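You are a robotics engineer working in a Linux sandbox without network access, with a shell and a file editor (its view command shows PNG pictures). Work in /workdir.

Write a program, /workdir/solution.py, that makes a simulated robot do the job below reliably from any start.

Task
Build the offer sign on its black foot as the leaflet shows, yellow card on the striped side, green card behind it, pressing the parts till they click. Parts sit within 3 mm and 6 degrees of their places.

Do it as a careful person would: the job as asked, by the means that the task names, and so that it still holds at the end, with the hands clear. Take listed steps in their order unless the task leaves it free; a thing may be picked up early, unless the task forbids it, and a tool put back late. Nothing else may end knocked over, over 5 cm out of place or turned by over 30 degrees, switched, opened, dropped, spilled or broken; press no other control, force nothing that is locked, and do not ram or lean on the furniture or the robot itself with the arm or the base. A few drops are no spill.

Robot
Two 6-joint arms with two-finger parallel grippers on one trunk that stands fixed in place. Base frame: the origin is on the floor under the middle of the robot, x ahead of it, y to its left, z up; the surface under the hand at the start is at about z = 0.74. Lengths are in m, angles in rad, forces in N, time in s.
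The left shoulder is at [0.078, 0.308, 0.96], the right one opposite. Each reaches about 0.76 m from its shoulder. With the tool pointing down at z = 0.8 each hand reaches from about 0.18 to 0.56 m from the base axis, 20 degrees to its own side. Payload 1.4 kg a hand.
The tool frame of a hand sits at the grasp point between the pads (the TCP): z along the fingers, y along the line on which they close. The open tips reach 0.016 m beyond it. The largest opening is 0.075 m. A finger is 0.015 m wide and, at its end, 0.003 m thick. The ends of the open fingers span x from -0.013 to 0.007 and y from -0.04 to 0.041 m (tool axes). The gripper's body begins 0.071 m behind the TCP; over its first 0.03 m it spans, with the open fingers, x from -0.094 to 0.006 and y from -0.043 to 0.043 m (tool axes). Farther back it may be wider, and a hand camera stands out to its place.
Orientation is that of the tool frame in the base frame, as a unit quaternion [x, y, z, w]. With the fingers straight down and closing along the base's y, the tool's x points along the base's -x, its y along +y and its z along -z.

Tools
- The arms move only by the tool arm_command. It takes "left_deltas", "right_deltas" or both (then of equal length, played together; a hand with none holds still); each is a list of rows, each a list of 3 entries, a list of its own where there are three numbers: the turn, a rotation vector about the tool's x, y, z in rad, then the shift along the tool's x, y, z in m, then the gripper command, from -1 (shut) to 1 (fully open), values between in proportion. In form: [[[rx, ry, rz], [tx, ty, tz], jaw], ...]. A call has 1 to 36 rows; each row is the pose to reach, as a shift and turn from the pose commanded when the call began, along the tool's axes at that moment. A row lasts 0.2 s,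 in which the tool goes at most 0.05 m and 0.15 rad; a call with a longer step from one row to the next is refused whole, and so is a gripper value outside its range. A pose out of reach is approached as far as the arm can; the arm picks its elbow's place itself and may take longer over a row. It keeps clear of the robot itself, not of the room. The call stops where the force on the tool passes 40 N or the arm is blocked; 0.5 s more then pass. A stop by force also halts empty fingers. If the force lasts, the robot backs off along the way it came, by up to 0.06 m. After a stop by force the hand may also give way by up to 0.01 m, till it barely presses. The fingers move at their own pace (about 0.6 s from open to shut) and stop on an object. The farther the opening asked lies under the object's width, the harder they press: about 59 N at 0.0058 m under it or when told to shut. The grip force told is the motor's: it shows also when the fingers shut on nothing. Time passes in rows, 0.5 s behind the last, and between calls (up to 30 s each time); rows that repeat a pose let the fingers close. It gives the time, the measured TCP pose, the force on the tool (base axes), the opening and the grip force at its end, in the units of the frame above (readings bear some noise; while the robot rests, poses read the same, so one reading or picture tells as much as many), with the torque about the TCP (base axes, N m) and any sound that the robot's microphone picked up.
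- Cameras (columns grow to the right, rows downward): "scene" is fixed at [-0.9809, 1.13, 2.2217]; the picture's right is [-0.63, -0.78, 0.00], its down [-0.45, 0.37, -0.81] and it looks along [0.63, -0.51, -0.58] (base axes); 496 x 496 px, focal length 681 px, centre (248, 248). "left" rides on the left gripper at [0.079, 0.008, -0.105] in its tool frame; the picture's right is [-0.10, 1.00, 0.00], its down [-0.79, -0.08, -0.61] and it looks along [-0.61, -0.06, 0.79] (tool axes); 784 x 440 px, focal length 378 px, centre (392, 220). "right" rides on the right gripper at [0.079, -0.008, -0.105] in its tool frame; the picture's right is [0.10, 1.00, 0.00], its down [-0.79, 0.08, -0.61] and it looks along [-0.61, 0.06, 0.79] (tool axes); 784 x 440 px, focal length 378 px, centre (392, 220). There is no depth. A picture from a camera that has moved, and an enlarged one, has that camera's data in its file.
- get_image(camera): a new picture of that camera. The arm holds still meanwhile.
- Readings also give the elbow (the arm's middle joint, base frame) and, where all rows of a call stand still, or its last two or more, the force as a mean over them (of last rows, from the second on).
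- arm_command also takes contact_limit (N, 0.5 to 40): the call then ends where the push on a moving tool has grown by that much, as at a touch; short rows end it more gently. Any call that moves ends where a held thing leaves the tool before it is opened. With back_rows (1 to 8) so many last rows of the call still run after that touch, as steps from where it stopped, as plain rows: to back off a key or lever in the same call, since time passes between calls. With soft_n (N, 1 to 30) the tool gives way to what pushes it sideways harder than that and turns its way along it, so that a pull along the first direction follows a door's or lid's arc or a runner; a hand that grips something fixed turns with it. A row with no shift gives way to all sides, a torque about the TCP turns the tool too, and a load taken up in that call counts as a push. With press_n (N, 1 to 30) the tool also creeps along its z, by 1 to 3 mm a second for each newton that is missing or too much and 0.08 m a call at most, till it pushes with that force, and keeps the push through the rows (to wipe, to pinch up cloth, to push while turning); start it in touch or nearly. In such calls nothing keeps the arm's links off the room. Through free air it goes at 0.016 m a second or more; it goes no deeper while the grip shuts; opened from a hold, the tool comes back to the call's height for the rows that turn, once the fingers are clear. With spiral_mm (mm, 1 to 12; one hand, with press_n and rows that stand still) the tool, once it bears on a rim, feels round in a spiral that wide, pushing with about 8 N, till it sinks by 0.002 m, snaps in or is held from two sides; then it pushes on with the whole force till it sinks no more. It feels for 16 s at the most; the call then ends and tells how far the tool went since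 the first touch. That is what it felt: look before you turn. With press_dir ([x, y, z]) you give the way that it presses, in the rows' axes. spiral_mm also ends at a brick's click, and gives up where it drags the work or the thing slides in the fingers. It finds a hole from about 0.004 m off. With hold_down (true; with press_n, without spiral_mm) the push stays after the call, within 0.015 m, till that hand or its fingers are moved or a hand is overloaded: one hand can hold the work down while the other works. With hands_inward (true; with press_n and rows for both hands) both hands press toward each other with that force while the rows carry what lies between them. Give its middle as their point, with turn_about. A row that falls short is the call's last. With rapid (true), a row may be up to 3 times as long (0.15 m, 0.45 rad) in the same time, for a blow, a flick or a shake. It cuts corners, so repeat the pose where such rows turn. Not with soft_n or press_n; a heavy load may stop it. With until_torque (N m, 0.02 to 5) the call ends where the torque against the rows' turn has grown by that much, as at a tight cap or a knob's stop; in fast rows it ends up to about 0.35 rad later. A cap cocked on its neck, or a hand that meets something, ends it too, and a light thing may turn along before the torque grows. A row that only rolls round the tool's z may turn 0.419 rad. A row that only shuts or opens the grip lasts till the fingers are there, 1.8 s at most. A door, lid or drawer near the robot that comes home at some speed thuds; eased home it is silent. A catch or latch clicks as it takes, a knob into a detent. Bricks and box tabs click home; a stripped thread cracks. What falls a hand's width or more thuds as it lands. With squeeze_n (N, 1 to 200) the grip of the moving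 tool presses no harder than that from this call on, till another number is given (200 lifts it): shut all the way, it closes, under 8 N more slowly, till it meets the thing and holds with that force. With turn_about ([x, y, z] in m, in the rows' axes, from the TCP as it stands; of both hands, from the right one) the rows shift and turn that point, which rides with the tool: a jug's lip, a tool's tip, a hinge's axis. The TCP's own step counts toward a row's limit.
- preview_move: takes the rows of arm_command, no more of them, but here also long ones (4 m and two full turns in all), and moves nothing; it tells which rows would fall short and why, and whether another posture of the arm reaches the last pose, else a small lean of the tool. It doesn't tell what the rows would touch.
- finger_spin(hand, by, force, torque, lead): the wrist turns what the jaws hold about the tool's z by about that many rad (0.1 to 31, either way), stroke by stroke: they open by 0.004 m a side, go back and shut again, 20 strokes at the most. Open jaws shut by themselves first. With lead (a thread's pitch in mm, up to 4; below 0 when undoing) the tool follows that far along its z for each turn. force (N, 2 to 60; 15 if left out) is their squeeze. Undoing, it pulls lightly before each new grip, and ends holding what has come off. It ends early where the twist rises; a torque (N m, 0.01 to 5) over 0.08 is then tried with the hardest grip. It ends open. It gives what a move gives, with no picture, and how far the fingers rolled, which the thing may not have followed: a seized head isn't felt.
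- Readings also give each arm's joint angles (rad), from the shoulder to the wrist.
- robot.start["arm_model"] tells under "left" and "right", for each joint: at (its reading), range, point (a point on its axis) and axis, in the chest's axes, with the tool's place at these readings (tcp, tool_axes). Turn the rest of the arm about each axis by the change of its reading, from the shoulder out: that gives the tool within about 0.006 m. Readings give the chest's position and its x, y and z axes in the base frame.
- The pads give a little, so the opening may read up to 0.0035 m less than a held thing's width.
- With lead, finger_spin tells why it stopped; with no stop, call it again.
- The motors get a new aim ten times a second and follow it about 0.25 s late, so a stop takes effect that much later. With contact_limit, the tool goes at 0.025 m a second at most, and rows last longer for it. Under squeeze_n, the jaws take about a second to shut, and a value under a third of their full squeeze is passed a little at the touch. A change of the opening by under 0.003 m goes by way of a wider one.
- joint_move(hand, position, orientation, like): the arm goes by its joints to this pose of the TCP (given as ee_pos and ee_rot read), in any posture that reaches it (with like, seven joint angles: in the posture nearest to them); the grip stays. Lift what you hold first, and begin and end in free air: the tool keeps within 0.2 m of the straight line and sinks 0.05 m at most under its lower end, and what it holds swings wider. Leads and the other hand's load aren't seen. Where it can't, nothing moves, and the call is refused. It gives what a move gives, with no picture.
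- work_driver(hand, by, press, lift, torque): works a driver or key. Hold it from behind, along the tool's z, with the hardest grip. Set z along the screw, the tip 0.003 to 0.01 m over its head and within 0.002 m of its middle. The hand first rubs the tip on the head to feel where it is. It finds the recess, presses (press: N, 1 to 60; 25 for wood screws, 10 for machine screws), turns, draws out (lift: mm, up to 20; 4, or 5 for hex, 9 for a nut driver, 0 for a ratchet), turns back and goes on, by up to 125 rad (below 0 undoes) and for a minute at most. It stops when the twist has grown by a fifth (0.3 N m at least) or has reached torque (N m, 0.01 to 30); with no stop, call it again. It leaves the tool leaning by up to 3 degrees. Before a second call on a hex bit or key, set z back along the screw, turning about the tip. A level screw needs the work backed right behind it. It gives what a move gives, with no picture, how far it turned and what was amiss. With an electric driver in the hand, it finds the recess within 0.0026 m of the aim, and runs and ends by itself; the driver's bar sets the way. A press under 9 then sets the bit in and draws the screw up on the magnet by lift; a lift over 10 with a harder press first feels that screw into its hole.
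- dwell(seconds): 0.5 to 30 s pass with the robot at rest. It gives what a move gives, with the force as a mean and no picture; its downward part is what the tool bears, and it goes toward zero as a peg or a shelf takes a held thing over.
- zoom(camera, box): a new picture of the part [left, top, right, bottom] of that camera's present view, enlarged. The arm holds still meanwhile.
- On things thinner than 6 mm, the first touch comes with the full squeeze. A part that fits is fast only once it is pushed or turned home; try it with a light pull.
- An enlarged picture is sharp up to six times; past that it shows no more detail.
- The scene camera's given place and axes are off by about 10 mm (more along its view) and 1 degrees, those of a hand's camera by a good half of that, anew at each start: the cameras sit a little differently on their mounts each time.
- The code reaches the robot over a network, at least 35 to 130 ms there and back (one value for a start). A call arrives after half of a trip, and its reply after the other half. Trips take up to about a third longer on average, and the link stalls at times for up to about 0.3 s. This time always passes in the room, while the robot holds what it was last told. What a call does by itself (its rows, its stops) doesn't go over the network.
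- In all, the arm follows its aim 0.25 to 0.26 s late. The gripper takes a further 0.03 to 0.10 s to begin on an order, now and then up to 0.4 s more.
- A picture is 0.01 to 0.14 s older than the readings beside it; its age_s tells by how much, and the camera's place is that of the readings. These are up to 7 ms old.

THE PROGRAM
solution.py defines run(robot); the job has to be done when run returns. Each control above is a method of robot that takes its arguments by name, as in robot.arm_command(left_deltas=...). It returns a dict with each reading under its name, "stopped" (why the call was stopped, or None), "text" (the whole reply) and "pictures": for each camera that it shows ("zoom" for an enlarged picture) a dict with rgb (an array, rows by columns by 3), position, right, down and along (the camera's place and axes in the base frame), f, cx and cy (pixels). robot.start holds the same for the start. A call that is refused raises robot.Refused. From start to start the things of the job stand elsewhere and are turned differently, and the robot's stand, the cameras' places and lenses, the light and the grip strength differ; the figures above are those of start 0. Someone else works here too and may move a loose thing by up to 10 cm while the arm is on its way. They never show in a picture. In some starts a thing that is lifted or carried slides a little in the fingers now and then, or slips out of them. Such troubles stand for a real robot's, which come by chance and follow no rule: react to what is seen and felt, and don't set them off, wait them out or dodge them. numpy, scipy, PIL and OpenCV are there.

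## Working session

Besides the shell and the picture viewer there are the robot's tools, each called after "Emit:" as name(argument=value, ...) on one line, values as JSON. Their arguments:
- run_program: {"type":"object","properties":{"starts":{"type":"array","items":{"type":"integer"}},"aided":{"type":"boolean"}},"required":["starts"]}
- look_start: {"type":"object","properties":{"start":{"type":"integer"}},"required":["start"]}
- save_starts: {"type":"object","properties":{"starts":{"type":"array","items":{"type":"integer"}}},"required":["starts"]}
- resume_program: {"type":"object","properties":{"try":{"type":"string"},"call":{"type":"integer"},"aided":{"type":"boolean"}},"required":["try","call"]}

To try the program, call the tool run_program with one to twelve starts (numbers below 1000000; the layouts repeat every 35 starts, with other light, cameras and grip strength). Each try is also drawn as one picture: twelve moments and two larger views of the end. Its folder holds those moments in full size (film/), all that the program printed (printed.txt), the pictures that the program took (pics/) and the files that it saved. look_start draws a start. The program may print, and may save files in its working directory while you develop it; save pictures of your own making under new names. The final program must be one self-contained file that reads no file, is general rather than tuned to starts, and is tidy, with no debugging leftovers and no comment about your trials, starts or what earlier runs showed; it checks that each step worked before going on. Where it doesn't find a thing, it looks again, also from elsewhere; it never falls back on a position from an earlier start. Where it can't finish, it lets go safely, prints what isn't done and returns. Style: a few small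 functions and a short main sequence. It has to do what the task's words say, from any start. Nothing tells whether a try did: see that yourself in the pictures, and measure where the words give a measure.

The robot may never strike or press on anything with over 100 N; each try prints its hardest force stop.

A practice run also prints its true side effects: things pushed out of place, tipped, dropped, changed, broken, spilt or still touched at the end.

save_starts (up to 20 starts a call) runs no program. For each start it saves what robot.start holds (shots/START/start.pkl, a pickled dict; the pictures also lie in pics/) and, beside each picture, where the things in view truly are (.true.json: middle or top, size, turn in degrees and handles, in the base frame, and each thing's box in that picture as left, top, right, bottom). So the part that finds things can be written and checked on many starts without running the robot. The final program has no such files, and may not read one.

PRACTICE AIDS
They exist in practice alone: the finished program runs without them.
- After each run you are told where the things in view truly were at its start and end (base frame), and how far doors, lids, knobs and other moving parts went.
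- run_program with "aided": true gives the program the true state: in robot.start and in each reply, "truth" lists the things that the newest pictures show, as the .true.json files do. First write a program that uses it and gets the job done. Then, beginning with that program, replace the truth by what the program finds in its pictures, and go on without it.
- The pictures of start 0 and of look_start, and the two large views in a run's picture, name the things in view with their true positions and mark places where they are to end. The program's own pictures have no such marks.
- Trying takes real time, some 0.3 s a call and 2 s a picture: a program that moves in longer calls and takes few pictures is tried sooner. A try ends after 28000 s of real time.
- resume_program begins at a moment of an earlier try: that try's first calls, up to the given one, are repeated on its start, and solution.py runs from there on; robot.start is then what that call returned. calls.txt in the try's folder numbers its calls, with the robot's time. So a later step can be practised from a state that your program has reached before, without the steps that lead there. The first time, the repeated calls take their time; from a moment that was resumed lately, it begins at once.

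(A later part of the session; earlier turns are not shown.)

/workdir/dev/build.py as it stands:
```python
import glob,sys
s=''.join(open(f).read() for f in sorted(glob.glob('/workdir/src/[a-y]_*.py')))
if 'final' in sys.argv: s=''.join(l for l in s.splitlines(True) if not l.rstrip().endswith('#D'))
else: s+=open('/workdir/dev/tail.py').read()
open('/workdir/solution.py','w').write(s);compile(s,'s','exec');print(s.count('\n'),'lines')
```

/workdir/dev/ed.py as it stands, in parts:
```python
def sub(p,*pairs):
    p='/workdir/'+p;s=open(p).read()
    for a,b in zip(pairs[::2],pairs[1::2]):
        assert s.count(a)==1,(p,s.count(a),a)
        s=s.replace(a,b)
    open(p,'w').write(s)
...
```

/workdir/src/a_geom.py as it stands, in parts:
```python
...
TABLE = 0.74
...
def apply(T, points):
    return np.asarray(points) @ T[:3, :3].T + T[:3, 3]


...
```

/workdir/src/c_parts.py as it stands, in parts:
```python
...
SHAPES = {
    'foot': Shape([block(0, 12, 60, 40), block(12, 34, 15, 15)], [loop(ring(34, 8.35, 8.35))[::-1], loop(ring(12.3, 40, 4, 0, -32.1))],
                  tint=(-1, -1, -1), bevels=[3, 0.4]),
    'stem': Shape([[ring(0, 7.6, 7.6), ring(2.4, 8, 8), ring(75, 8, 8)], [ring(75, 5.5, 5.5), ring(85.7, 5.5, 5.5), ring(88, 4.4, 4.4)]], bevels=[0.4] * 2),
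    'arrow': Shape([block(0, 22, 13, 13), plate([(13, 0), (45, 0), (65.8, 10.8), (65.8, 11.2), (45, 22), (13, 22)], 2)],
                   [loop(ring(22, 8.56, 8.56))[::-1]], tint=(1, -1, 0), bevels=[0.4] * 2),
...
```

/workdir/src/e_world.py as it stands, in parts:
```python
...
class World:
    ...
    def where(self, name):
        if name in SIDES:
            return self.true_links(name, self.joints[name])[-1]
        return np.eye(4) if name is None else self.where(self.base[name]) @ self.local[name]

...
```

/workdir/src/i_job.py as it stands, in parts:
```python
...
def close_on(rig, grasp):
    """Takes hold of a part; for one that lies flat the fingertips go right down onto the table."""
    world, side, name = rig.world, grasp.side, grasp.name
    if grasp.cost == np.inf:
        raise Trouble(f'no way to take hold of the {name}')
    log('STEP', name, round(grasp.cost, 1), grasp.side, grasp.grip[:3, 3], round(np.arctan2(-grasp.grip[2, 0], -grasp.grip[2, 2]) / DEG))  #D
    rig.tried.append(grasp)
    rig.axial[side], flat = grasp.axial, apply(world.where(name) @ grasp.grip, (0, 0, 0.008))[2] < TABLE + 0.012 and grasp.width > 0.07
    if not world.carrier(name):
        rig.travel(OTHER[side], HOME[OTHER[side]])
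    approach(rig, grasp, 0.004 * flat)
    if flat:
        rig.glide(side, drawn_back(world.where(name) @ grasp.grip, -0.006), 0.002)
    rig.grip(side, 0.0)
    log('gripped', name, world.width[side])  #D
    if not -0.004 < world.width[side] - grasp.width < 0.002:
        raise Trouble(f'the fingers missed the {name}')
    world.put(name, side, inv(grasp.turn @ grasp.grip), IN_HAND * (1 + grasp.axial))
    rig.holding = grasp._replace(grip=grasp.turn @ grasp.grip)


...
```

```bash
cd /workdir && cp -r src dev/old/src_c7 && grep -h "gripped" runs/03[3-9]*/log.txt runs/04*/log.txt | awk '{n=$3; if ($4=="card") {n="card"; w=$5} else w=$4; printf "%s %.1f\n", n, w*1000}' | sort | uniq -c | awk '{printf "%s:%s(x%s) ", $2,$3,$1} END {print ""}'; ls runs | tail -12
```

```text
arrow:20.8(x1) arrow:24.7(x1) arrow:24.8(x1) arrow:24.9(x2) arrow:25.0(x6) arrow:25.1(x9) arrow:25.2(x6) arrow:25.3(x2) arrow:25.4(x1) card:0.0(x4) card:0.1(x1) card:0.4(x3) card:0.5(x1) card:0.6(x3) card:0.7(x4) card:0.8(x11) card:0.9(x7) card:1.0(x13) card:1.1(x9) card:1.2(x4) card:3.7(x1) card:71.7(x2) foot:29.7(x2) foot:29.8(x2) foot:29.9(x4) foot:30.0(x4) foot:30.1(x2) foot:30.2(x1) frame:11.0(x2) frame:11.1(x4) frame:11.2(x3) frame:11.3(x5) frame:11.4(x2) frame:17.1(x4) frame:17.6(x1) rail:16.6(x2) rail:16.7(x2) rail:16.8(x2) rail:16.9(x5) rail:17.0(x4) rail:17.1(x2) star:14.8(x1) star:15.0(x3) star:15.1(x2) star:15.2(x3) star:15.3(x1) star:2.8(x2) star:2.9(x4) star:23.5(x1) star:3.0(x3) star:3.1(x5) star:3.2(x3) star:52.8(x1) stem:14.9(x2) stem:15.0(x9) stem:15.1(x8) stem:15.2(x6) stem:15.3(x5) stem:15.4(x3) 
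042_start3
042_start30
042_start4
043_start2
043_start3
043_start4
043_start8
044_start3
044_start5
044_start6
044_start7
044_start9
```

```bash
cd /workdir && cat src/a_geom.py src/b_shape.py src/e_world.py
```

```text
"""Builds the offer sign: stem, arrow, frame, green card, yellow card, top rail and star on the foot.

Every part has a small solid model whose edges are fitted to the hand cameras' pictures. One Kalman
filter holds the parts' poses and the arms' reading errors. One hand sets a part, the other watches.
"""
import collections
import copy
import functools
import itertools

import cv2
import numpy as np
from scipy.spatial import ConvexHull
from scipy.spatial.transform import Rotation

MM, DEG = 1e-3, np.pi / 180
TABLE = 0.74
SIDES = ('left', 'right')
OTHER = {'left': 'right', 'right': 'left'}
UP = np.array([0.0, 0.0, 1.0])


class Trouble(Exception):
    """A step did not work."""


# ---------------------------------------------------------------- poses

def norm(v):
    return np.linalg.norm(v, axis=-1)


def unit(v):
    return v / (norm(v)[..., None] + 1e-12)


def pose(shift=(0, 0, 0), turn=(0, 0, 0)):
    T = np.eye(4)
    T[:3, :3] = cv2.Rodrigues(np.array(turn, float))[0]
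    T[:3, 3] = shift
    return T


def from_twist(x):
    return pose(x[:3], x[3:])


def to_twist(T):
    R = T[:3, :3]
    w = np.array([R[2, 1] - R[1, 2], R[0, 2] - R[2, 0], R[1, 0] - R[0, 1]]) / 2
    sine, cosine = norm(w), (np.trace(R) - 1) / 2
    if cosine < -0.9:
        return np.r_[T[:3, 3], Rotation.from_matrix(R).as_rotvec()]
    return np.r_[T[:3, 3], w * (np.arctan2(sine, cosine) / sine if sine > 1e-9 else 1.0)]


def inv(T):
    out = np.eye(4)
    out[:3, :3] = T[:3, :3].T
    out[:3, 3] = -T[:3, :3].T @ T[:3, 3]
    return out


def adjoint(T):
    """Turns a small twist in the frame T into the same motion in the frame that T is given in."""
    (x, y, z), A = T[:3, 3], np.zeros((6, 6))
    A[:3, :3] = A[3:, 3:] = T[:3, :3]
    A[:3, 3:] = np.array([[0, -z, y], [z, 0, -x], [-y, x, 0]]) @ T[:3, :3]
    return A


def apply(T, points):
    return np.asarray(points) @ T[:3, :3].T + T[:3, 3]


def yawed(angle, shift=(0, 0, 0)):
    return pose(shift, (0, 0, angle))


def raised(T, height):
    return pose((0, 0, height)) @ T


def drawn_back(T, distance):
    return T @ pose((0, 0, -distance))


def gap(A, B):
    """Distance and angle between two poses."""
    x = to_twist(inv(A) @ B)
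    return norm(x[:3]), norm(x[3:])


def spread(*values):
    """Standard deviations of a twist, given in mm and degrees."""
    return np.array(values) * np.repeat([MM, DEG], 3)


# ---------------------------------------------------------------- arm kinematics

SHOULDER = {'left': np.array([0.06, 0.3, 0.96]), 'right': np.array([0.06, -0.3, 0.96])}
SHOULDER_OUT, UPPER_ARM, WRIST_DROP = 0.02, 0.264, 0.074
FOREARM, FOREARM_SKEW = np.hypot(0.245, 0.06), np.arctan2(0.06, 0.245)
WRIST_TO_TCP = np.array([0.044, 0.0, 0.1663])
JOINT_LOW, JOINT_HIGH = np.array([-2.0, -1.3, 0.4, -1.535, -1.535, -2.059]), np.array([2.0, 2.0, 3.0, 1.535, 1.535, 2.059])
STIFFNESS = np.array([80.0, 80.0, 80.0, 10.0, 10.0, 10.0])
LINK_MASSES = ((1, (0, 0, 0.13), 1.3), (2, (0, 0, 0.125), 1.0), (2, (0, 0, 0.25), 0.45), (3, (0, 0, -0.07), 0.45), (5, (0, 0, -0.056), 0.8))
DOWN = pose(turn=(0, np.pi, 0))


def pointing(place, yaw, tilt):
    """A tool pose whose fingers lean forward from straight down."""
    return yawed(yaw, place) @ pose(turn=(0, -tilt, 0)) @ DOWN


def solve_arm(side, T):
    """The joint angles for one or many tool poses; out of reach, the elbow's lies beyond its limit."""
    x, y, z = np.moveaxis(T[..., :3, 3] - T[..., :3, :3] @ WRIST_TO_TCP - SHOULDER[side], -1, 0)
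    swing, R = np.arctan2(y, x), np.moveaxis(T[..., :3, :3] * (-1, 1, -1), (-2, -1), (0, 1))
    out, across = np.cos(swing) * R[0] + np.sin(swing) * R[1], np.cos(swing) * R[1] - np.sin(swing) * R[0]
    pitch, lean, roll = np.arctan2(out[2], R[2, 2]), -np.arcsin(np.clip(across[2], -1, 1)), np.arctan2(across[0], across[1])
    r, z = np.hypot(x, y) + WRIST_DROP * np.sin(pitch) - SHOULDER_OUT, z + WRIST_DROP * np.cos(pitch)
    a, b, d = UPPER_ARM, FOREARM, np.hypot(r, z)
    lift = np.arctan2(r, z) - np.arccos(np.clip((a * a + d * d - b * b) / (2 * a * d), -1, 1))
    bend = np.arccos(np.clip((d * d - a * a - b * b) / (2 * a * b), -1, 1)) + FOREARM_SKEW
    return np.stack([swing, lift, bend, pitch + np.pi - lift - bend, lean, roll], -1)


def room(q):
    """How far the joints are from their nearest limit."""
    return np.minimum(q - JOINT_LOW, JOINT_HIGH - q).min(-1)


def links(side, q):
    """The frames of the six links, each at its joint, and the tool's."""
    steps = (pose(SHOULDER[side], (0, 0, q[0])), pose((SHOULDER_OUT, 0, 0), (0, q[1], 0)),
             pose((0, 0, UPPER_ARM), (0, q[2] - FOREARM_SKEW, 0)), pose((0, 0, FOREARM), (0, q[3] + FOREARM_SKEW - np.pi, 0)),
             pose((0, 0, -WRIST_DROP), (q[4], 0, 0)), yawed(q[5]), DOWN @ pose(WRIST_TO_TCP))
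    return np.array(list(itertools.accumulate(steps, np.matmul)))


def joint_twists(frames):
    """In columns, the motion that each joint gives, in the base frame."""
    axes = frames[np.arange(6), :3, (2, 1, 1, 1, 0, 2)]
    return np.c_[np.cross(frames[:6, :3, 3], axes), axes].T


def joint_torques(frames, force, point):
    return np.r_[force, np.cross(point, force)] @ joint_twists(frames)


def gravity_torques(frames):
    moments = np.zeros((6, 6))
    for link, point, mass in LINK_MASSES:
        x, y, _ = apply(frames[link], point)
        moments[:, :link + 1] += 9.8 * mass * np.array([[0, 0, -1, -y, x, 0]]).T
    return (moments * joint_twists(frames)).sum(0)


# ---------------------------------------------------------------- solid models

def ring(z, half_x, half_y, x=0.0, y=0.0):
    return [(x - half_x, y - half_y, z), (x + half_x, y - half_y, z), (x + half_x, y + half_y, z), (x - half_x, y + half_y, z)]


def circle(z, radius, x=0.0, count=12):
    return [(x + radius * np.cos(a), radius * np.sin(a), z) for a in np.arange(count) * 2 * np.pi / count]


def block(z0, z1, *outline):
    return [ring(z0, *outline), ring(z1, *outline)]


def loop(points):
    return points + points[:1]


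def plate(outline, half):
    """An upright flat piece with this (x, z) outline."""
    return [[(x, y, z) for x, z in outline] for y in (-half, half)]


class Shape:
    """Convex solids, each a stack of rings in mm, with points along their edges and along flat marks.

    tint: the colours in which it outdoes its surroundings; bevels: each solid's edge radius;
    smooth: solids that show only their rims; inner: solids that are seen against the shape itself.
    """

    def __init__(self, solids, marks=(), tint=(0, 0, 0), bevels=(), smooth=(), inner=(), light=(0, 0, 1), step=0.5, trusted=None):
        solids = [np.array(s, float) * MM for s in solids]
        self.tint, self.light, self.step = np.array(tint, float), np.array(light, float), step * MM
        planes, edges = [], []
        for k, rings in enumerate(solids):
            faces, lines = self.faces_and_edges(rings)
            planes.append(faces)
            edges += [line + (bevels[k] * MM if k < len(bevels) else 0.0, k in smooth, k in inner, False) for line in lines]
        for mark in marks:
            mark = np.array(mark, float) * MM
            normal = unit(np.cross(mark[1] - mark[0], mark[2] - mark[1]) * 1e6)
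            edges += [(a, b, normal, normal, 0.0, False, False, True) for a, b in zip(mark, mark[1:])]
        self.planes = np.vstack(planes)
        self.starts = np.cumsum([0] + [len(p) for p in planes[:-1]])
        self.corners = np.vstack([s.reshape(-1, 3) for s in solids])
        self.centre = (self.corners.min(0) + self.corners.max(0)) / 2
        self.core = solids[0].mean((0, 1))
        self.radius = norm(self.corners - self.centre).max()
        self.sample(edges, trusted)

    @staticmethod
    def faces_and_edges(rings):
        middle, count = rings.mean((0, 1)), rings.shape[1]

        def face(corners):
            centre = corners.mean(0)
            normal = unit(np.cross(corners - centre, np.roll(corners, -1, 0) - centre).sum(0) * 1e6)
            normal = normal * np.sign(normal @ (centre - middle))
            return np.r_[normal, normal @ centre]
        walls = [[face(np.array([a[i - 1], a[i], b[i], b[i - 1]])) for i in range(count)] for a, b in zip(rings, rings[1:])]
        layers = [[face(rings[0])] * count] + walls + [[face(rings[-1])] * count]
        lines = [(r[i - 1], r[i], layers[k][i][:3], layers[k + 1][i][:3]) for k, r in enumerate(rings) for i in range(count)]
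        lines += [(rings[k, i - 1], rings[k + 1, i - 1], wall[i - 1][:3], wall[i][:3]) for k, wall in enumerate(walls) for i in range(count)]
        box = np.c_[np.r_[np.eye(3), -np.eye(3)], np.r_[rings.max((0, 1)), -rings.min((0, 1))]]
        return np.unique(np.vstack([layers[0][0], layers[-1][0], *sum(walls, []), box]).round(8) + 0.0, axis=0), lines

    def sample(self, edges, trusted):
        """Points along the edges that show, for fitting, and sparser dots along all of them, for clearance."""
        a, b, *traits = (np.array(column) for column in zip(*edges))
        counts = np.maximum(1, (norm(b - a) / self.step).astype(int))
        edge = np.repeat(np.arange(len(edges)), counts)
        points = a[edge] + (b - a)[edge] * np.concatenate([(np.arange(n) + 0.5) / n for n in counts])[:, None]
        along, n1, n2, bevel, smooth, inner, mark = (v[edge] for v in [unit(b - a)] + traits)
        keep = self.distance(points) > -0.05 * MM
        for own, other in ((n1, n2), (n2, n1)):
            beyond = points + 0.4 * MM * unit(other - own * np.sum(own * other, 1, keepdims=True))
            keep &= mark | (self.distance(beyond - 0.1 * MM * own) >= 0) | (self.distance(beyond + 0.1 * MM * own) <= 0)
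        self.dots = np.vstack([np.unique(self.corners, axis=0), points[keep & ~mark][::12]])
        if trusted:
            keep &= trusted(points / MM, along)
        self.points, self.along, self.n1, self.n2, self.bevel, self.smooth, self.inner, self.mark = (
            v[keep] for v in (points, along, n1, n2, bevel, smooth, inner, mark))

    def distance(self, points):
        """About how far the points lie outside the shape."""
        outside = self.planes[:, :3] @ points.T - self.planes[:, 3:]
        return np.maximum.reduceat(outside, self.starts).min(0)

    def hides(self, points, eye, grow):
        """Whether the shape, grown by a margin, lies between each point and the eye."""
        near = points @ self.planes[:, :3].T - self.planes[:, 3] - grow
        far = self.planes[:, :3] @ eye - self.planes[:, 3] - grow
        with np.errstate(divide='ignore', invalid='ignore'):
            cross = near / (near - far)
        enter = np.where(near > 0, np.where(far > 0, 2.0, cross), 0.0)
        leave = np.where((near <= 0) & (far > 0), cross, 1.0)
        return (np.maximum.reduceat(enter, self.starts, axis=1) < np.minimum.reduceat(leave, self.starts, axis=1)).any(1)


def clearance(bodies, others, enough=0.03):
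    """The least distance between two lists of placed shapes, as far as it is under enough."""
    centres = np.array([apply(T, shape.centre) for shape, T in bodies])
    radii = np.array([shape.radius for shape, _ in bodies])
    for other, place in others:
        back = inv(place)
        for k in np.flatnonzero(other.distance(apply(back, centres)) - radii < enough):
            shape, T = bodies[k][0], back @ bodies[k][1]
            enough = min(enough, other.distance(apply(T, shape.dots)).min(), shape.distance(apply(inv(T), other.dots)).min())
    return enough


def hidden(points, eye, bodies, grow):
    """Whether one of the placed shapes lies between each point and the eye."""
    covered = np.zeros(len(points), bool)
    sight = points - eye
    for shape, T in bodies:
        centre = apply(T, shape.centre) - eye
        nearest = sight * np.clip(sight @ centre / np.sum(sight * sight, 1), 0, 1)[:, None]
        close = ~covered & (norm(nearest - centre) < shape.radius + 2 * grow)
        if close.any():
            back = inv(T)
            covered[close] = shape.hides(apply(back, points[close] - (2 * grow + 0.5 * MM) * unit(sight[close])), apply(back, eye), grow)
    return covered


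# ---------------------------------------------------------------- what is known

PLAY = np.array([0.06, 0.05, 0.06, 0.12, 0.15, 0.22]) * DEG
BACKLASH = 0.13 * DEG
SAG = np.array([0, 0.04, 0.07, 0.55, 0.45, 0]) * DEG
ARM_DOUBT = np.r_[np.array([0.8, 0.8, 0.9, 3, 2.5, 3]) * DEG, PLAY, np.array([0.01, 0.05, 0.15, 0.25, 0.3, 0.01]) * DEG, 0.009, 0.006, 0.003]


class World:
    """A Kalman filter over each arm's errors (joint offsets, play, sag, stand) and the poses of things.

    Each thing rests on a base: the table (None), a hand or another thing.
    """

    def __init__(self):
        sizes = {side: len(ARM_DOUBT) for side in SIDES} | {name: 6 for name in [side + ' camera' for side in SIDES] + list(SHAPES)}
        self.slot = {name: slice(end - size, end) for (name, size), end in zip(sizes.items(), np.cumsum(list(sizes.values())))}
        self.cov = np.diag(np.r_[ARM_DOUBT, ARM_DOUBT, np.zeros(6 * len(sizes) - 12)] ** 2)
        self.error = {side: np.r_[np.zeros(12), SAG, np.zeros(3)] for side in SIDES}
        self.joints, self.swing, self.width, self.base, self.local = {}, {}, {}, {}, {}

    def read(self, side, q, width):
        self.joints[side], self.width[side] = q, width
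        self.drag(side, q[0], BACKLASH)

    def drag(self, side, angle, slack):
        """The arm swings after its first motor only once the slack between them is used up."""
        self.swing[side] = np.clip(self.swing.get(side, angle), angle - slack, angle + slack)

    def stir(self, side, path):
        """A move along this path of joint angles shakes up the joints' play; back at the same place it is much as it was."""
        kept = 0.7 * np.exp(-abs(np.array(path) - self.joints[side]).max(0) / 0.03)
        play = np.arange(6) + 6 + self.slot[side].start
        self.cov[play] *= kept[:, None]
        self.cov[:, play] *= kept
        self.cov[play, play] += (1 - kept ** 2) * PLAY ** 2
        self.error[side][6:12] *= np.exp(-abs(path[-1] - self.joints[side]).max() / 0.08)
        for q in path:
            self.drag(side, q[0], BACKLASH + 0.5 * DEG)

    def true_links(self, side, q):
        offset, play, sag, stand = np.split(self.error[side], [6, 12, 18])
        lag = np.r_[self.swing[side] - self.joints[side][0], np.zeros(5)]
        return pose(stand) @ links(side, q + lag + offset + play + sag * gravity_torques(links(side, q)))

    def joints_for(self, side, T):
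        """The joint readings at which the tool truly is at T; for many poses at once, only roughly."""
        offset, play, sag, stand = np.split(self.error[side], [6, 12, 18])
        q = solve_arm(side, pose(-stand) @ T) - offset - play
        q[..., 0] += np.clip(self.joints[side][0] - self.swing[side] + 2 * (q[..., 0] - self.swing[side]), -BACKLASH, BACKLASH)
        if q.ndim > 1:
            return q - sag * (0, 8, 5, 0.8, 0, 0)
        return q - sag * gravity_torques(links(side, q - sag * gravity_torques(links(side, q))))

    def where(self, name):
        if name in SIDES:
            return self.true_links(name, self.joints[name])[-1]
        return np.eye(4) if name is None else self.where(self.base[name]) @ self.local[name]

    def slope(self, name):
        """How the thing moves, as a twist in the base frame, with each number of the state."""
        if name is None:
            return np.zeros((6, len(self.cov)))
        slope = self.slope(self.base.get(name))
        if name in SIDES:
            frames = self.true_links(name, self.joints[name])
            twists = joint_twists(frames)
            slope[:, self.slot[name]] = np.c_[twists, twists, twists * gravity_torques(frames), np.eye(6, 3)]
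        else:
            slope[:, self.slot[name]] = adjoint(self.where(name))
        return slope

    def between(self, viewer, name):
        """The thing's pose in the viewer's frame, its covariance and its slope, both in the thing's own frame."""
        T = self.where(name)
        slope = adjoint(inv(T)) @ (self.slope(name) - self.slope(viewer))
        return inv(self.where(viewer)) @ T, slope @ self.cov @ slope.T + np.diag((0.3 * FIT_FLOOR) ** 2), slope

    def put(self, name, base, local, doubt):
        self.base[name], self.local[name] = base, local
        self.cov[self.slot[name]] = self.cov[:, self.slot[name]] = 0
        self.loosen(name, doubt)

    def loosen(self, name, doubt):
        """Adds doubt along the base's axes: about the grasp point in a hand, else about the thing's own origin."""
        local = self.local[name]
        A = adjoint(inv(local) if self.base[name] in SIDES else inv(local) @ pose(local[:3, 3])) * doubt
        self.cov[self.slot[name], self.slot[name]] += A @ A.T

    def forget(self, name):
        self.base.pop(name, None)

    def learn(self, camera, name, fit):
        """Takes in a fit of the thing in that camera's picture."""
        _, doubt, slope = self.between(camera, name)
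        gain = self.cov @ slope.T @ np.linalg.inv(doubt)
        for _ in range(3):
            step = gain @ to_twist(inv(self.where(name)) @ self.where(camera) @ fit.T)
            for side in SIDES:
                self.error[side] += step[self.slot[side]]
            for thing in self.base:
                self.local[thing] = self.local[thing] @ from_twist(step[self.slot[thing]])
        self.cov -= gain @ (doubt - fit.doubt) @ gain.T
        self.cov = (self.cov + self.cov.T) / 2

    def stack(self, name):
        """The thing and all that it rests on, the lowest first."""
        return self.stack(self.base.get(name)) + [name] if name in SHAPES else []

    def carrier(self, name):
        """The hand that holds the thing, or None."""
        return self.base.get(self.stack(name)[0]) if name in SHAPES else name

    def scene(self, *without):
        return {name: self.where(name) for name in SHAPES if self.stack(name)[0] in self.base and name not in without}

    def arm(self, side, q=None, width=None, as_read=False):
        """The placed shapes of an arm, the two fingers and the palm first."""
        frames = (links if as_read else self.true_links)(side, self.joints[side] if q is None else q)
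        T, width = frames[-1], self.width[side] if width is None else width
        return ([(FINGERS[s], T @ pose((0, s * width / 2, 0))) for s in FINGERS] + [(PALM, T), (CAMERA, T)]
                + [(shape, frames[k]) for k, shape in LINKS.items()])


def placed(scene):
    return [(SHAPES[name], T) for name, T in scene.items()]
```

```bash
cd /workdir && cat dev/ed.py && PYTHONPATH=dev:$PYTHONPATH python3 - <<'E'
from ed import *
sub('src/i_job.py', "if not -0.004 < world.width[side] - grasp.width < 0.002:", "if not -0.004 < world.width[side] - grasp.width < min(0.002, 0.3 * grasp.width):")
sub('src/i_job.py', "rig.axial[side], flat = grasp.axial, apply(world.where(name) @ grasp.grip, (0, 0, 0.008))[2] < TABLE + 0.012 and grasp.width > 0.07",
 "rig.axial[side], flat = grasp.axial, apply(world.where(name), SHAPES[name].corners)[:, 2].max() < TABLE + 0.008")
E
python3 dev/build.py
```

```text
def sub(p,*pairs):
    p='/workdir/'+p;s=open(p).read()
    for a,b in zip(pairs[::2],pairs[1::2]):
        assert s.count(a)==1,(p,s.count(a),a)
        s=s.replace(a,b)
    open(p,'w').write(s)
def cut(p,a,b,new):
    p='/workdir/'+p;s=open(p).read();i=s.index(a);j=s.index(b,i) if b else len(s)
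    open(p,'w').write(s[:i]+new+s[j:])
1847 lines
```

Emit:
run_program(starts=[128,138,110,134,136,137,139,105,106,107])

```text
start 128: the program ran to its end; ended at 312 s after 175 calls; force stops 0; side effects: none; picture: runs/045_start128/film.png
truly, at the start (base frame, m): sign foot middle [0.577, -0.133, 0.757], turned -132.0 degrees; pointer arrow middle [0.622, 0.019, 0.751], turned -71.0 degrees; green offer card middle [0.437, 0.122, 0.782], turned -90.0 degrees; yellow offer card middle [0.482, 0.122, 0.782], turned -90.0 degrees; sign stem middle [0.465, -0.124, 0.784], turned -63.0 degrees; card frame middle [0.546, 0.121, 0.817], turned -90.0 degrees; top rail middle [0.372, -0.116, 0.75], turned -131.0 degrees; sale star middle [0.342, 0.059, 0.771], turned 87.0 degrees; parts block middle [0.496, 0.122, 0.758], turned -90.0 degrees
truly, at the end (base frame, m): sign foot middle [0.58, 0.011, 0.757], turned -122.0 degrees; pointer arrow middle [0.647, 0.042, 0.751], turned -70.0 degrees; green offer card middle [0.447, 0.128, 0.782], turned -81.0 degrees; yellow offer card middle [0.491, 0.135, 0.782], turned -81.0 degrees; sign stem middle [0.58, 0.011, 0.8], turned -33.0 degrees; card frame middle [0.554, 0.145, 0.817], turned -81.0 degrees; top rail middle [0.372, -0.116, 0.75], turned -131.0 degrees; sale star middle [0.342, 0.059, 0.771], turned 87.0 degrees
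Not set: arrow, frame, green card, yellow card, rail, star (no way to get at the arrow).

start 138: the program ran to its end; ended at 610 s after 325 calls; force stops 0; side effects: none; picture: runs/045_start138/film.png
truly, at the start (base frame, m): sign foot middle [0.385, 0.059, 0.757], turned -120.0 degrees; pointer arrow middle [0.316, -0.129, 0.751], turned 174.0 degrees; green offer card middle [0.308, 0.219, 0.782], turned -91.0 degrees; yellow offer card middle [0.353, 0.218, 0.782], turned -91.0 degrees; sign stem middle [0.43, -0.048, 0.784], turned -76.0 degrees; card frame middle [0.416, 0.216, 0.817], turned -91.0 degrees; sale star middle [0.23, -0.17, 0.771], turned -82.0 degrees; parts block middle [0.366, 0.218, 0.758], turned -91.0 degrees; number two block middle [0.46, -0.294, 0.756], turned -85.0 degrees; offer sign leaflet middle [0.622, 0.066, 0.873], turned -85.0 degrees; number three block middle [0.532, -0.294, 0.756], turned -91.0 degrees; number nine block middle [0.46, -0.357, 0.756], turned -94.0 degrees; number six block middle [0.532, -0.357, 0.756], turned -94.0 degrees; number eight block middle [0.604, -0.294, 0.756], turned -91.0 degrees; number seven block middle [0.46, -0.42, 0.756], turned -99.0 degrees; number one block middle [0.604, -0.357, 0.756], turned -83.0 degrees
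truly, at the end (base frame, m): sign foot middle [0.322, 0.045, 0.757], turned 165.0 degrees; pointer arrow middle [0.297, 0.052, 0.785], turned 165.0 degrees; green offer card middle [0.321, 0.042, 0.892], turned -14.0 degrees; yellow offer card middle [0.324, 0.05, 0.892], turned -14.0 degrees; sign stem middle [0.322, 0.045, 0.8], turned -15.0 degrees; card frame middle [0.322, 0.045, 0.884], turned -14.0 degrees; top rail middle [0.2, 0.09, 0.75], turned 75.0 degrees; sale star middle [0.23, -0.17, 0.771], turned -82.0 degrees; number seven block middle [0.46, -0.42, 0.756], turned -99.0 degrees; number nine block middle [0.46, -0.357, 0.756], turned -94.0 degrees; parts block middle [0.366, 0.218, 0.758], turned -91.0 degrees; number two block middle [0.46, -0.294, 0.756], turned -85.0 degrees; number one block middle [0.532, -0.42, 0.756], turned -83.0 degrees; number six block middle [0.532, -0.357, 0.756], turned -94.0 degrees; number three block middle [0.532, -0.294, 0.756], turned -91.0 degrees
Not set: rail, star (no way to get at the rail).

start 110: the program ran to its end; ended at 803 s after 447 calls; force stops 0; side effects: none; picture: runs/045_start110/film.png
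truly, at the start (base frame, m): sign foot middle [0.578, 0.02, 0.757], turned 4.0 degrees; pointer arrow middle [0.4, 0.118, 0.751], turned -150.0 degrees; green offer card middle [0.488, 0.21, 0.782], turned -86.0 degrees; yellow offer card middle [0.533, 0.214, 0.782], turned -86.0 degrees; sign stem middle [0.476, 0.032, 0.784], turned -106.0 degrees; card frame middle [0.596, 0.219, 0.817], turned -86.0 degrees; top rail middle [0.479, -0.156, 0.75], turned 170.0 degrees; sale star middle [0.691, 0.105, 0.771], turned 75.0 degrees; number two block middle [0.66, -0.294, 0.756], turned -85.0 degrees
truly, at the end (base frame, m): sign foot middle [0.432, -0.022, 0.757], turned -69.0 degrees; pointer arrow middle [0.441, -0.047, 0.785], turned -69.0 degrees; yellow offer card middle [0.429, -0.024, 0.892], turned -69.0 degrees; sign stem middle [0.432, -0.022, 0.8], turned 111.0 degrees; card frame middle [0.432, -0.022, 0.884], turned -69.0 degrees; top rail middle [0.432, -0.022, 0.94], turned -69.0 degrees; sale star middle [0.432, -0.022, 0.973], turned 111.0 degrees
The sign is built.

start 134: the program ran to its end; ended at 557 s after 319 calls; force stops 0; side effects: none; picture: runs/045_start134/film.png
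truly, at the start (base frame, m): sign foot middle [0.487, -0.157, 0.757], turned 2.0 degrees; pointer arrow middle [0.276, 0.042, 0.751], turned -112.0 degrees; green offer card middle [0.399, 0.06, 0.782], turned -101.0 degrees; yellow offer card middle [0.443, 0.052, 0.782], turned -101.0 degrees; sign stem middle [0.343, -0.132, 0.784], turned -117.0 degrees; card frame middle [0.505, 0.04, 0.817], turned -101.0 degrees; top rail middle [0.373, -0.282, 0.75], turned 82.0 degrees; sale star middle [0.465, -0.076, 0.771], turned -173.0 degrees; number two block middle [0.51, -0.444, 0.756], turned -85.0 degrees; number nine block middle [0.51, -0.507, 0.756], turned -94.0 degrees; parts block middle [0.456, 0.049, 0.758], turned -101.0 degrees; number six block middle [0.582, -0.507, 0.756], turned -94.0 degrees; number seven block middle [0.51, -0.57, 0.756], turned -99.0 degrees; offer sign leaflet middle [0.697, -0.082, 0.873], turned -91.0 degrees; number one block middle [0.582, -0.57, 0.756], turned -83.0 degrees
truly, at the end (base frame, m): sign foot middle [0.476, -0.169, 0.757], turned -165.0 degrees; pointer arrow middle [0.45, -0.176, 0.785], turned -165.0 degrees; green offer card middle [0.477, -0.174, 0.892], turned -165.0 degrees; yellow offer card middle [0.475, -0.165, 0.892], turned -165.0 degrees; sign stem middle [0.476, -0.169, 0.8], turned -165.0 degrees; card frame middle [0.476, -0.169, 0.884], turned -165.0 degrees; top rail middle [0.476, -0.169, 0.94], turned 15.0 degrees; sale star middle [0.476, -0.169, 0.973], turned -165.0 degrees; number two block middle [0.51, -0.444, 0.756], turned -85.0 degrees; number nine block middle [0.51, -0.507, 0.756], turned -94.0 degrees; number seven block middle [0.51, -0.57, 0.756], turned -99.0 degrees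; number three block middle [0.582, -0.444, 0.756], turned -91.0 degrees; number six block middle [0.582, -0.507, 0.756], turned -94.0 degrees
The sign is built.

start 136: the program ran to its end; ended at 570 s after 324 calls; force stops 0; side effects: none; picture: runs/045_start136/film.png
truly, at the start (base frame, m): sign foot middle [0.437, -0.109, 0.757], turned -91.0 degrees; pointer arrow middle [0.313, 0.024, 0.751], turned -1.0 degrees; green offer card middle [0.414, 0.038, 0.782], turned -72.0 degrees; yellow offer card middle [0.457, 0.052, 0.782], turned -72.0 degrees; sign stem middle [0.332, -0.117, 0.784], turned -75.0 degrees; card frame middle [0.517, 0.072, 0.817], turned -72.0 degrees; top rail middle [0.289, -0.205, 0.75], turned 137.0 degrees; sale star middle [0.32, 0.101, 0.771], turned 133.0 degrees; number two block middle [0.51, -0.444, 0.756], turned -85.0 degrees; parts block middle [0.47, 0.057, 0.758], turned -72.0 degrees; number nine block middle [0.51, -0.507, 0.756], turned -94.0 degrees; offer sign leaflet middle [0.699, -0.096, 0.873], turned -92.0 degrees; number six block middle [0.582, -0.507, 0.756], turned -94.0 degrees; number seven block middle [0.51, -0.57, 0.756], turned -99.0 degrees
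truly, at the end (base frame, m): sign foot middle [0.437, -0.109, 0.757], turned -91.0 degrees; pointer arrow middle [0.436, -0.136, 0.785], turned -92.0 degrees; yellow offer card middle [0.432, -0.109, 0.892], turned -91.0 degrees; sign stem middle [0.437, -0.109, 0.8], turned -92.0 degrees; card frame middle [0.437, -0.109, 0.884], turned -91.0 degrees; top rail middle [0.437, -0.109, 0.94], turned -92.0 degrees; sale star middle [0.437, -0.109, 0.973], turned 89.0 degrees; number two block middle [0.51, -0.444, 0.756], turned -85.0 degrees; number nine block middle [0.51, -0.507, 0.756], turned -94.0 degrees; number seven block middle [0.51, -0.57, 0.756], turned -99.0 degrees; number three block middle [0.582, -0.444, 0.756], turned -91.0 degrees; number six block middle [0.582, -0.507, 0.756], turned -94.0 degrees
The sign is built.

start 137: the program ran to its end; ended at 613 s after 343 calls; force stops 0; side effects: none; picture: runs/045_start137/film.png
truly, at the start (base frame, m): sign foot middle [0.479, -0.196, 0.757], turned 62.0 degrees; pointer arrow middle [0.358, 0.114, 0.751], turned 172.0 degrees; green offer card middle [0.38, -0.03, 0.782], turned -82.0 degrees; yellow offer card middle [0.425, -0.023, 0.782], turned -82.0 degrees; sign stem middle [0.389, -0.148, 0.784], turned -122.0 degrees; card frame middle [0.488, -0.014, 0.817], turned -82.0 degrees; top rail middle [0.295, -0.243, 0.75], turned -169.0 degrees; sale star middle [0.246, -0.14, 0.771], turned 14.0 degrees; number two block middle [0.51, -0.444, 0.756], turned -85.0 degrees; number nine block middle [0.51, -0.507, 0.756], turned -94.0 degrees; parts block middle [0.438, -0.021, 0.758], turned -82.0 degrees; number six block middle [0.582, -0.507, 0.756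], turned -94.0 degrees; number seven block middle [0.51, -0.57, 0.756], turned -99.0 degrees
truly, at the end (base frame, m): sign foot middle [0.475, -0.292, 0.757], turned 121.0 degrees; pointer arrow middle [0.462, -0.269, 0.785], turned 120.0 degrees; green offer card middle [0.472, -0.295, 0.892], turned 121.0 degrees; yellow offer card middle [0.479, -0.29, 0.892], turned 121.0 degrees; sign stem middle [0.475, -0.292, 0.8], turned -149.0 degrees; card frame middle [0.475, -0.292, 0.884], turned 121.0 degrees; top rail middle [0.475, -0.292, 0.94], turned 121.0 degrees; sale star middle [0.475, -0.292, 0.973], turned 121.0 degrees; number two block middle [0.51, -0.444, 0.756], turned -85.0 degrees; number nine block middle [0.51, -0.507, 0.756], turned -94.0 degrees; number seven block middle [0.51, -0.57, 0.756], turned -99.0 degrees; number three block middle [0.582, -0.444, 0.756], turned -91.0 degrees; number six block middle [0.582, -0.507, 0.756], turned -94.0 degrees
The sign is built.

start 139: the program ran to its end; ended at 500 s after 287 calls; force stops 0; side effects: none; picture: runs/045_start139/film.png
truly, at the start (base frame, m): sign foot middle [0.5, 0.06, 0.757], turned -113.0 degrees; pointer arrow middle [0.31, 0.245, 0.751], turned 115.0 degrees; green offer card middle [0.408, 0.235, 0.782], turned -94.0 degrees; yellow offer card middle [0.453, 0.232, 0.782], turned -94.0 degrees; sign stem middle [0.359, -0.007, 0.784], turned -68.0 degrees; card frame middle [0.516, 0.228, 0.817], turned -94.0 degrees; top rail middle [0.266, 0.107, 0.75], turned 108.0 degrees; sale star middle [0.461, -0.102, 0.771], turned 141.0 degrees; parts block middle [0.466, 0.231, 0.758], turned -94.0 degrees; number two block middle [0.51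, -0.294, 0.756], turned -85.0 degrees; number nine block middle [0.51, -0.357, 0.756], turned -94.0 degrees; number three block middle [0.582, -0.294, 0.756], turned -91.0 degrees
truly, at the end (base frame, m): sign foot middle [0.432, 0.057, 0.757], turned 149.0 degrees; green offer card middle [0.43, 0.054, 0.892], turned -31.0 degrees; card frame middle [0.432, 0.057, 0.884], turned -31.0 degrees; top rail middle [0.432, 0.057, 0.94], turned 149.0 degrees; sale star middle [0.432, 0.057, 0.973], turned 149.0 degrees; number seven block middle [0.51, -0.42, 0.756], turned -99.0 degrees; number nine block middle [0.51, -0.357, 0.756], turned -94.0 degrees; number two block middle [0.51, -0.294, 0.756], turned -85.0 degrees; parts block middle [0.466, 0.231, 0.758], turned -94.0 degrees; number one block middle [0.582, -0.42, 0.756], turned -83.0 degrees; number six block middle [0.582, -0.357, 0.756], turned -94.0 degrees
The sign is built.

start 105: the program ran to its end; ended at 608 s after 341 calls; force stops 0; side effects: none; picture: runs/045_start105/film.png
truly, at the start (base frame, m): sign foot middle [0.512, -0.103, 0.757], turned -85.0 degrees; pointer arrow middle [0.318, -0.083, 0.751], turned -31.0 degrees; green offer card middle [0.465, 0.056, 0.782], turned -94.0 degrees; yellow offer card middle [0.51, 0.053, 0.782], turned -94.0 degrees; sign stem middle [0.348, -0.148, 0.784], turned -128.0 degrees; card frame middle [0.573, 0.049, 0.817], turned -94.0 degrees; top rail middle [0.415, -0.098, 0.75], turned 74.0 degrees; sale star middle [0.378, 0.002, 0.771], turned -163.0 degrees; parts block middle [0.523, 0.052, 0.758], turned -94.0 degrees; number two block middle [0.56, -0.444, 0.756], turned -85.0 degrees; number nine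 block middle [0.56, -0.507, 0.756], turned -94.0 degrees; number three block middle [0.632, -0.444, 0.756], turned -91.0 degrees
truly, at the end (base frame, m): sign foot middle [0.472, -0.234, 0.757], turned -151.0 degrees; pointer arrow middle [0.449, -0.247, 0.785], turned -149.0 degrees; green offer card middle [0.474, -0.238, 0.892], turned -149.0 degrees; yellow offer card middle [0.471, -0.23, 0.892], turned -149.0 degrees; sign stem middle [0.472, -0.234, 0.8], turned -150.0 degrees; card frame middle [0.472, -0.234, 0.884], turned -149.0 degrees; top rail middle [0.472, -0.234, 0.94], turned 31.0 degrees; sale star middle [0.472, -0.234, 0.973], turned -149.0 degrees; number two block middle [0.56, -0.444, 0.756], turned -85.0 degrees; number nine block middle [0.56, -0.507, 0.756], turned -94.0 degrees; number seven block middle [0.56, -0.57, 0.756], turned -99.0 degrees
The sign is built.

start 106: the program ran to its end; ended at 526 s after 297 calls; force stops 0; side effects: none; picture: runs/045_start106/film.png
truly, at the start (base frame, m): sign foot middle [0.483, -0.098, 0.757], turned -72.0 degrees; pointer arrow middle [0.331, 0.074, 0.751], turned -10.0 degrees; green offer card middle [0.418, 0.062, 0.782], turned -92.0 degrees; yellow offer card middle [0.463, 0.06, 0.782], turned -92.0 degrees; sign stem middle [0.343, -0.074, 0.784], turned -64.0 degrees; card frame middle [0.527, 0.058, 0.817], turned -92.0 degrees; top rail middle [0.51, -0.334, 0.75], turned 10.0 degrees; sale star middle [0.317, -0.258, 0.771], turned 24.0 degrees; parts block middle [0.477, 0.06, 0.758], turned -92.0 degrees; number two block middle [0.56, -0.444, 0.756], turned -85.0 degrees; offer sign leaflet middle [0.73, -0.123, 0.873], turned -93.0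 degrees; number nine block middle [0.56, -0.507, 0.756], turned -94.0 degrees; number three block middle [0.632, -0.444, 0.756], turned -91.0 degrees
truly, at the end (base frame, m): sign foot middle [0.417, -0.091, 0.757], turned -91.0 degrees; pointer arrow middle [0.416, -0.117, 0.785], turned -90.0 degrees; green offer card middle [0.421, -0.091, 0.892], turned -91.0 degrees; yellow offer card middle [0.307, -0.068, 0.741], turned -60.0 degrees; sign stem middle [0.417, -0.091, 0.8], turned -91.0 degrees; card frame middle [0.417, -0.091, 0.884], turned -90.0 degrees; top rail middle [0.51, -0.334, 0.75], turned 10.0 degrees; sale star middle [0.317, -0.258, 0.771], turned 24.0 degrees
Not set: yellow card, rail, star (the right arm was stopped: out of reach).
The right hand stays where it is: the right arm was stopped: out of reach.

start 107: the program ran to its end; ended at 532 s after 287 calls; force stops 0; side effects: none; picture: runs/045_start107/film.png
truly, at the start (base frame, m): sign foot middle [0.509, -0.085, 0.757], turned -93.0 degrees; pointer arrow middle [0.36, 0.028, 0.751], turned 39.0 degrees; green offer card middle [0.447, 0.077, 0.782], turned -92.0 degrees; yellow offer card middle [0.492, 0.075, 0.782], turned -92.0 degrees; sign stem middle [0.425, -0.084, 0.784], turned -119.0 degrees; card frame middle [0.555, 0.073, 0.817], turned -92.0 degrees; top rail middle [0.331, -0.193, 0.75], turned 62.0 degrees; sale star middle [0.408, -0.191, 0.771], turned 133.0 degrees; number two block middle [0.56, -0.444, 0.756], turned -85.0 degrees; number nine block middle [0.56, -0.507, 0.756], turned -94.0 degrees; parts block middle [0.505, 0.075, 0.758], turned -92.0 degrees; number three block middle [0.632, -0.444, 0.756],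 turned -91.0 degrees
truly, at the end (base frame, m): sign foot middle [0.509, -0.085, 0.757], turned -93.0 degrees; pointer arrow middle [0.507, -0.112, 0.785], turned -93.0 degrees; yellow offer card middle [0.504, -0.086, 0.892], turned -93.0 degrees; sign stem middle [0.509, -0.085, 0.8], turned 177.0 degrees; card frame middle [0.509, -0.085, 0.884], turned -93.0 degrees; top rail middle [0.509, -0.085, 0.94], turned 87.0 degrees; sale star middle [0.509, -0.085, 0.973], turned -93.0 degrees; number two block middle [0.56, -0.444, 0.756], turned -85.0 degrees; number nine block middle [0.56, -0.507, 0.756], turned -94.0 degrees; number seven block middle [0.56, -0.57, 0.756], turned -99.0 degrees
The sign is built.
```

```bash
cd /workdir && python3 dev/sum.py 10; grep -h FINAL runs/045*/log.txt | cut -c1-220
```

```text
045_start105 | foot@16 3.5r10 footmove | stem@37 1.1r30 x1 | arrow@76 4.1r15 tight0.1@78 x2 | frame@136 9.0r40 tight1.1@138 x1 | green@177 1.6r30 x1 | yello@218 4.4r50 x1 | rail@262 1.5r25 tight2.9@264 tight3.6@275 x1 | star@303 1.9r30 tight1.0@305 x1 | 341 calls cpu 110
045_start106 | foot@16 3.5r0 footmove 
   <27 stopped in row 9 (right hand): the held thing left the tool; the commanded pose is now the measured one ['stopped in row 9 (right hand): the held> 
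   <27 TROUBLE foot the right arm was stopped: stopped in row 9 (right hand): the held thing left the tool; the commanded pose is now the> | foot@35 3.4r10 footmove | stem@61 0.9r20 ~foot@83 x1 | arrow@99 4.4r5 x2 | frame@157 4.7l25 tight1.5@157 x1 | green@205 3.7l45 x1 | yello@252 5.5l45 
   <269 None ["right hand out of reach, approached as far as the arm can: row 15 (row 15: the arm can't take that pose from this posture; short by 0.026 > 
   <269 TROUBLE yellow card the right arm was stopped: out of reach> 
   <274 None ['right hand out of reach, approached as far as the arm can: row 12 (row 12: joint 4 at its end (1 is at the shoulder); short by 0.008 m and> 
   <274 TROUBLE yellow card the right arm was stopped: out of reach> ~yello@276 
   <277 None ['right hand out of reach, approached as far as the arm can: row 1 (row 1: joint 4 at its end (1 is at the shoulder); short by 0.008 m and 0> 
   <277 TROUBLE yellow card the right arm was stopped: out of reach> 
   <280 None ['right hand out of reach, approached as far as the arm can: row 1 (row 1: joint 4 at its end (1 is at the shoulder); short by 0.008 m and 0> 
   <280 TROUBLE yellow card the right arm was stopped: out of reach> 
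   <283 None ['right hand out of reach, approached as far as the arm can: row 1 (row 1: joint 4 at its end (1 is at the shoulder); short by 0.007 m and 0> 
   <283 TROUBLE yellow card the right arm was stopped: out of reach> 
   <286 None ['right hand out of reach, approached as far as the arm can: row 1 (row 1: joint 4 at its end (1 is at the shoulder); short by 0.008 m and 0> 
   <286 TROUBLE yellow card the right arm was stopped: out of reach> 
   <289 None ['right hand out of reach, approached as far as the arm can: row 1 (row 1: joint 4 at its end (1 is at the shoulder); short by 0.008 m and 0> 
   <289 TROUBLE yellow card the right arm was stopped: out of reach> 
   <297 None ['right hand out of reach, approached as far as the arm can: row 1 (row 1: joint 4 at its end (1 is at the shoulder); short by 0.005 m and 0> | 297 calls cpu 122
045_start107 | stem@16 1.0r20 ~stem@35 x1 | arrow@54 8.2r5 x2 | frame@95 8.0r40 tight0.3@97 x1 | green@129 6.5r50 x1 | yello@173 9.5l65 x1 | rail@212 3.7r35 x1 | star@246 4.3r40 tight2.9@248 ~rail@273 x1 | 287 calls cpu 99
045_start110 | foot@27 6.9l40 footmove tight2.0@44 
   <45 stopped in row 36 (left hand): the arm was blocked; the commanded pose is now the measured one ['stops so far: 1', 'stopped in row 36 (left hand)> 
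   <45 TROUBLE foot the left arm was stopped: stopped in row 36 (left hand): the arm was blocked; the commanded pose is now the measured > tight1.3@51 
   <54 TROUBLE foot the left arm is up against something> 
   <55 stopped in row 23 (left hand): the arm was blocked; the commanded pose is now the measured one ['stops so far: 2', 'stopped in row 23 (left hand)> 
   <55 TROUBLE foot the left arm was stopped: stopped in row 23 (left hand): the arm was blocked; the commanded pose is now the measured > tight0.9@62 ~foot@64 
   <65 TROUBLE foot the left arm is up against something> 
   <66 stopped in row 22 (left hand): the arm was blocked; the commanded pose is now the measured one ['stops so far: 3', 'stopped in row 22 (left hand)> 
   <66 TROUBLE foot the left arm was stopped: stopped in row 22 (left hand): the arm was blocked; the commanded pose is now the measured > 
   <73 stopped in row 20 (left hand): the held thing left the tool; the commanded pose is now the measured one ['stops so far: 3', 'stopped in row 20 (l> 
   <73 TROUBLE foot the left arm was stopped: stopped in row 20 (left hand): the held thing left the tool; the commanded pose is now the > | stem@81 1.0l25 
   <86 TROUBLE stem the stem is not where it was> | stem@98 6.0l100 
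   <112 NOTE meeting 4.2 [ 0.417 -0.111  1.137]> | stem@115 0.1r20 
   <117 None ['right hand out of reach, approached as far as the arm can: row 13 (row 13: joint 4 at its end (1 is at the shoulder); short by 0.005 m and> 
   <117 TROUBLE stem the right arm was stopped: out of reach> 
   <125 NOTE meeting 3.5 [ 0.511 -0.068  1.061]> | stem@128 0.1r20 x1 | arrow@173 2.6r30 x1 | frame@225 7.5l25 tight0.7@225 ~frame@253 x2 | green@278 2.4l35 x1 | yello@330 4.9l40 x1 | rail@372 3.3r30 tight3.1@388 x1 | star@409 14.9l45 x1 | 447 calls cpu 162
045_start128 | stem@16 1.3r25 x1 
   <52 NOTE drag (np.float64(15.677168456934462), 'right') [[0.607, 0.032, 0.774], [0.564, 0.007, 0.774], [0.521, -0.018, 0.774]]> 
   <58 stopped in row 2 (right hand): the arm was blocked; the commanded pose is now the measured one ['stops so far: 1', 'stopped in row 2 (right hand)> 
   <58 TROUBLE arrow the right arm was stopped: stopped in row 2 (right hand): the arm was blocked; the commanded pose is now the measure> 
   <77 NOTE drag (inf, None) None> 
   <77 TROUBLE arrow no way to get at the arrow> 
   <95 NOTE drag (inf, None) None> 
   <95 TROUBLE arrow no way to get at the arrow> 
   <113 NOTE drag (inf, None) None> 
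   <113 TROUBLE arrow no way to get at the arrow> 
   <137 NOTE drag (inf, None) None> 
   <137 TROUBLE arrow no way to get at the arrow> 
   <155 NOTE drag (inf, None) None> 
   <155 TROUBLE arrow no way to get at the arrow> ~arrow@173 
   <173 NOTE drag (inf, None) None> 
   <173 TROUBLE arrow no way to get at the arrow> | 175 calls cpu 144
045_start134 | foot@16 3.5r0 footmove | stem@39 1.4r20 x1 | arrow@75 2.2r40 x1 | frame@114 8.1l45 tight2.5@114 x1 | green@165 1.3r30 x1 | yello@205 4.0r40 x1 | rail@244 1.7r25 x1 | star@277 1.6r30 tight2.4@279 x2 | 319 calls cpu 104
045_start136 | stem@16 1.1r15 x1 | arrow@50 6.8r-5 ~stem@93 x1 | frame@93 7.6r35 x1 | green@126 4.8l55 x1 | yello@171 5.6l50 x1 | rail@212 4.1r5 x1 | star@244 2.7r25 tight3.9@246 
   <268 None ['heard: snap, pop']> P9 P14 P20 x1 | star@277 1.2r25 P9 P14 P20 x0 | rail@297 2.3r40 
   <312 TROUBLE star the frame is not seen where it should be> | 324 calls cpu 102
045_start137 | foot@16 3.6r10 footmove | stem@38 1.2r20 x1 | arrow@71 2.7r25 
   <76 TROUBLE arrow the arrow is not where it was> | arrow@84 4.6r0 x2 | frame@144 4.4r25 tight2.7@146 x1 | green@185 2.4r25 ~green@189 x1 | yello@227 5.2r35 ~yello@233 x1 | rail@271 5.9r5 x1 | star@304 5.0r-10 tight1.9@306 x1 | 343 calls cpu 111
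045_start138 | foot@17 3.7l10 footmove | stem@39 1.7r30 ~foot@83 x1 | arrow@83 2.7l20 ~foot@132 x1 | frame@132 4.9l25 tight3.2@134 x1 | green@166 1.7l20 x1 | yello@209 5.1l40 x1 
   <245 NOTE drag (inf, None) None> 
   <245 TROUBLE rail no way to get at the rail> 
   <258 NOTE drag (inf, None) None> 
   <258 TROUBLE rail no way to get at the rail> ~rail@270 
   <270 NOTE drag (inf, None) None> 
   <270 TROUBLE rail no way to get at the rail> 
   <284 NOTE drag (inf, None) None> 
   <284 TROUBLE rail no way to get at the rail> | rail@293 1.7l25 
   <298 TROUBLE rail the rail is not where it was> 
   <311 NOTE drag (inf, None) None> 
   <311 TROUBLE rail no way to get at the rail> 
   <323 NOTE drag (inf, None) None> 
   <323 TROUBLE rail no way to get at the rail> | 325 calls cpu 208
045_start139 | foot@16 4.0l15 footmove | stem@37 1.0r25 x1 | arrow@73 2.5l25 x1 | frame@111 4.0l25 tight2.5@113 x1 | green@143 1.6l25 ~frame@184 x1 | yello@184 4.8l40 x1 | rail@219 1.5l25 x1 | star@251 1.5l30 tight1.2@253 x1 | 287 calls cpu 98
[338] FINAL {'foot': None, 'stem': None, 'arrow': None, 'frame': True, 'green card': None, 'yellow card': True, 'rail': True, 'star': True} []
[283] FINAL {'foot': None, 'stem': None, 'arrow': None, 'frame': True, 'green card': None, 'yellow card': True, 'rail': True, 'star': True} []
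[444] FINAL {'foot': True, 'stem': True, 'arrow': True, 'frame': True, 'green card': None, 'yellow card': True, 'rail': True, 'star': True} []
[316] FINAL {'foot': None, 'stem': None, 'arrow': None, 'frame': True, 'green card': None, 'yellow card': True, 'rail': True, 'star': True} []
[322] FINAL {'foot': True, 'stem': True, 'arrow': True, 'frame': True, 'green card': None, 'yellow card': True, 'rail': True, 'star': True} []
[339] FINAL {'foot': True, 'stem': None, 'arrow': None, 'frame': True, 'green card': None, 'yellow card': True, 'rail': True, 'star': True} []
[284] FINAL {'foot': None, 'stem': None, 'arrow': None, 'frame': True, 'green card': True, 'yellow card': None, 'rail': True, 'star': True} []
```

```bash
cd /workdir && cat dev/lg.sh; W=330 sh dev/lg.sh runs/045_start106 262 297 | grep -v "hue\|settle" | head -70
```

```text
# lg.sh run from to [pattern]
awk -F'[][]' -v a=$2 -v b=$3 '$2>=a && $2<=b' runs/$1/log.txt | grep -E "${4:-.}" | cut -c1-${W:-200}awk: fatal: cannot open file `runs/runs/045_start106/log.txt' for reading: No such file or directory
```

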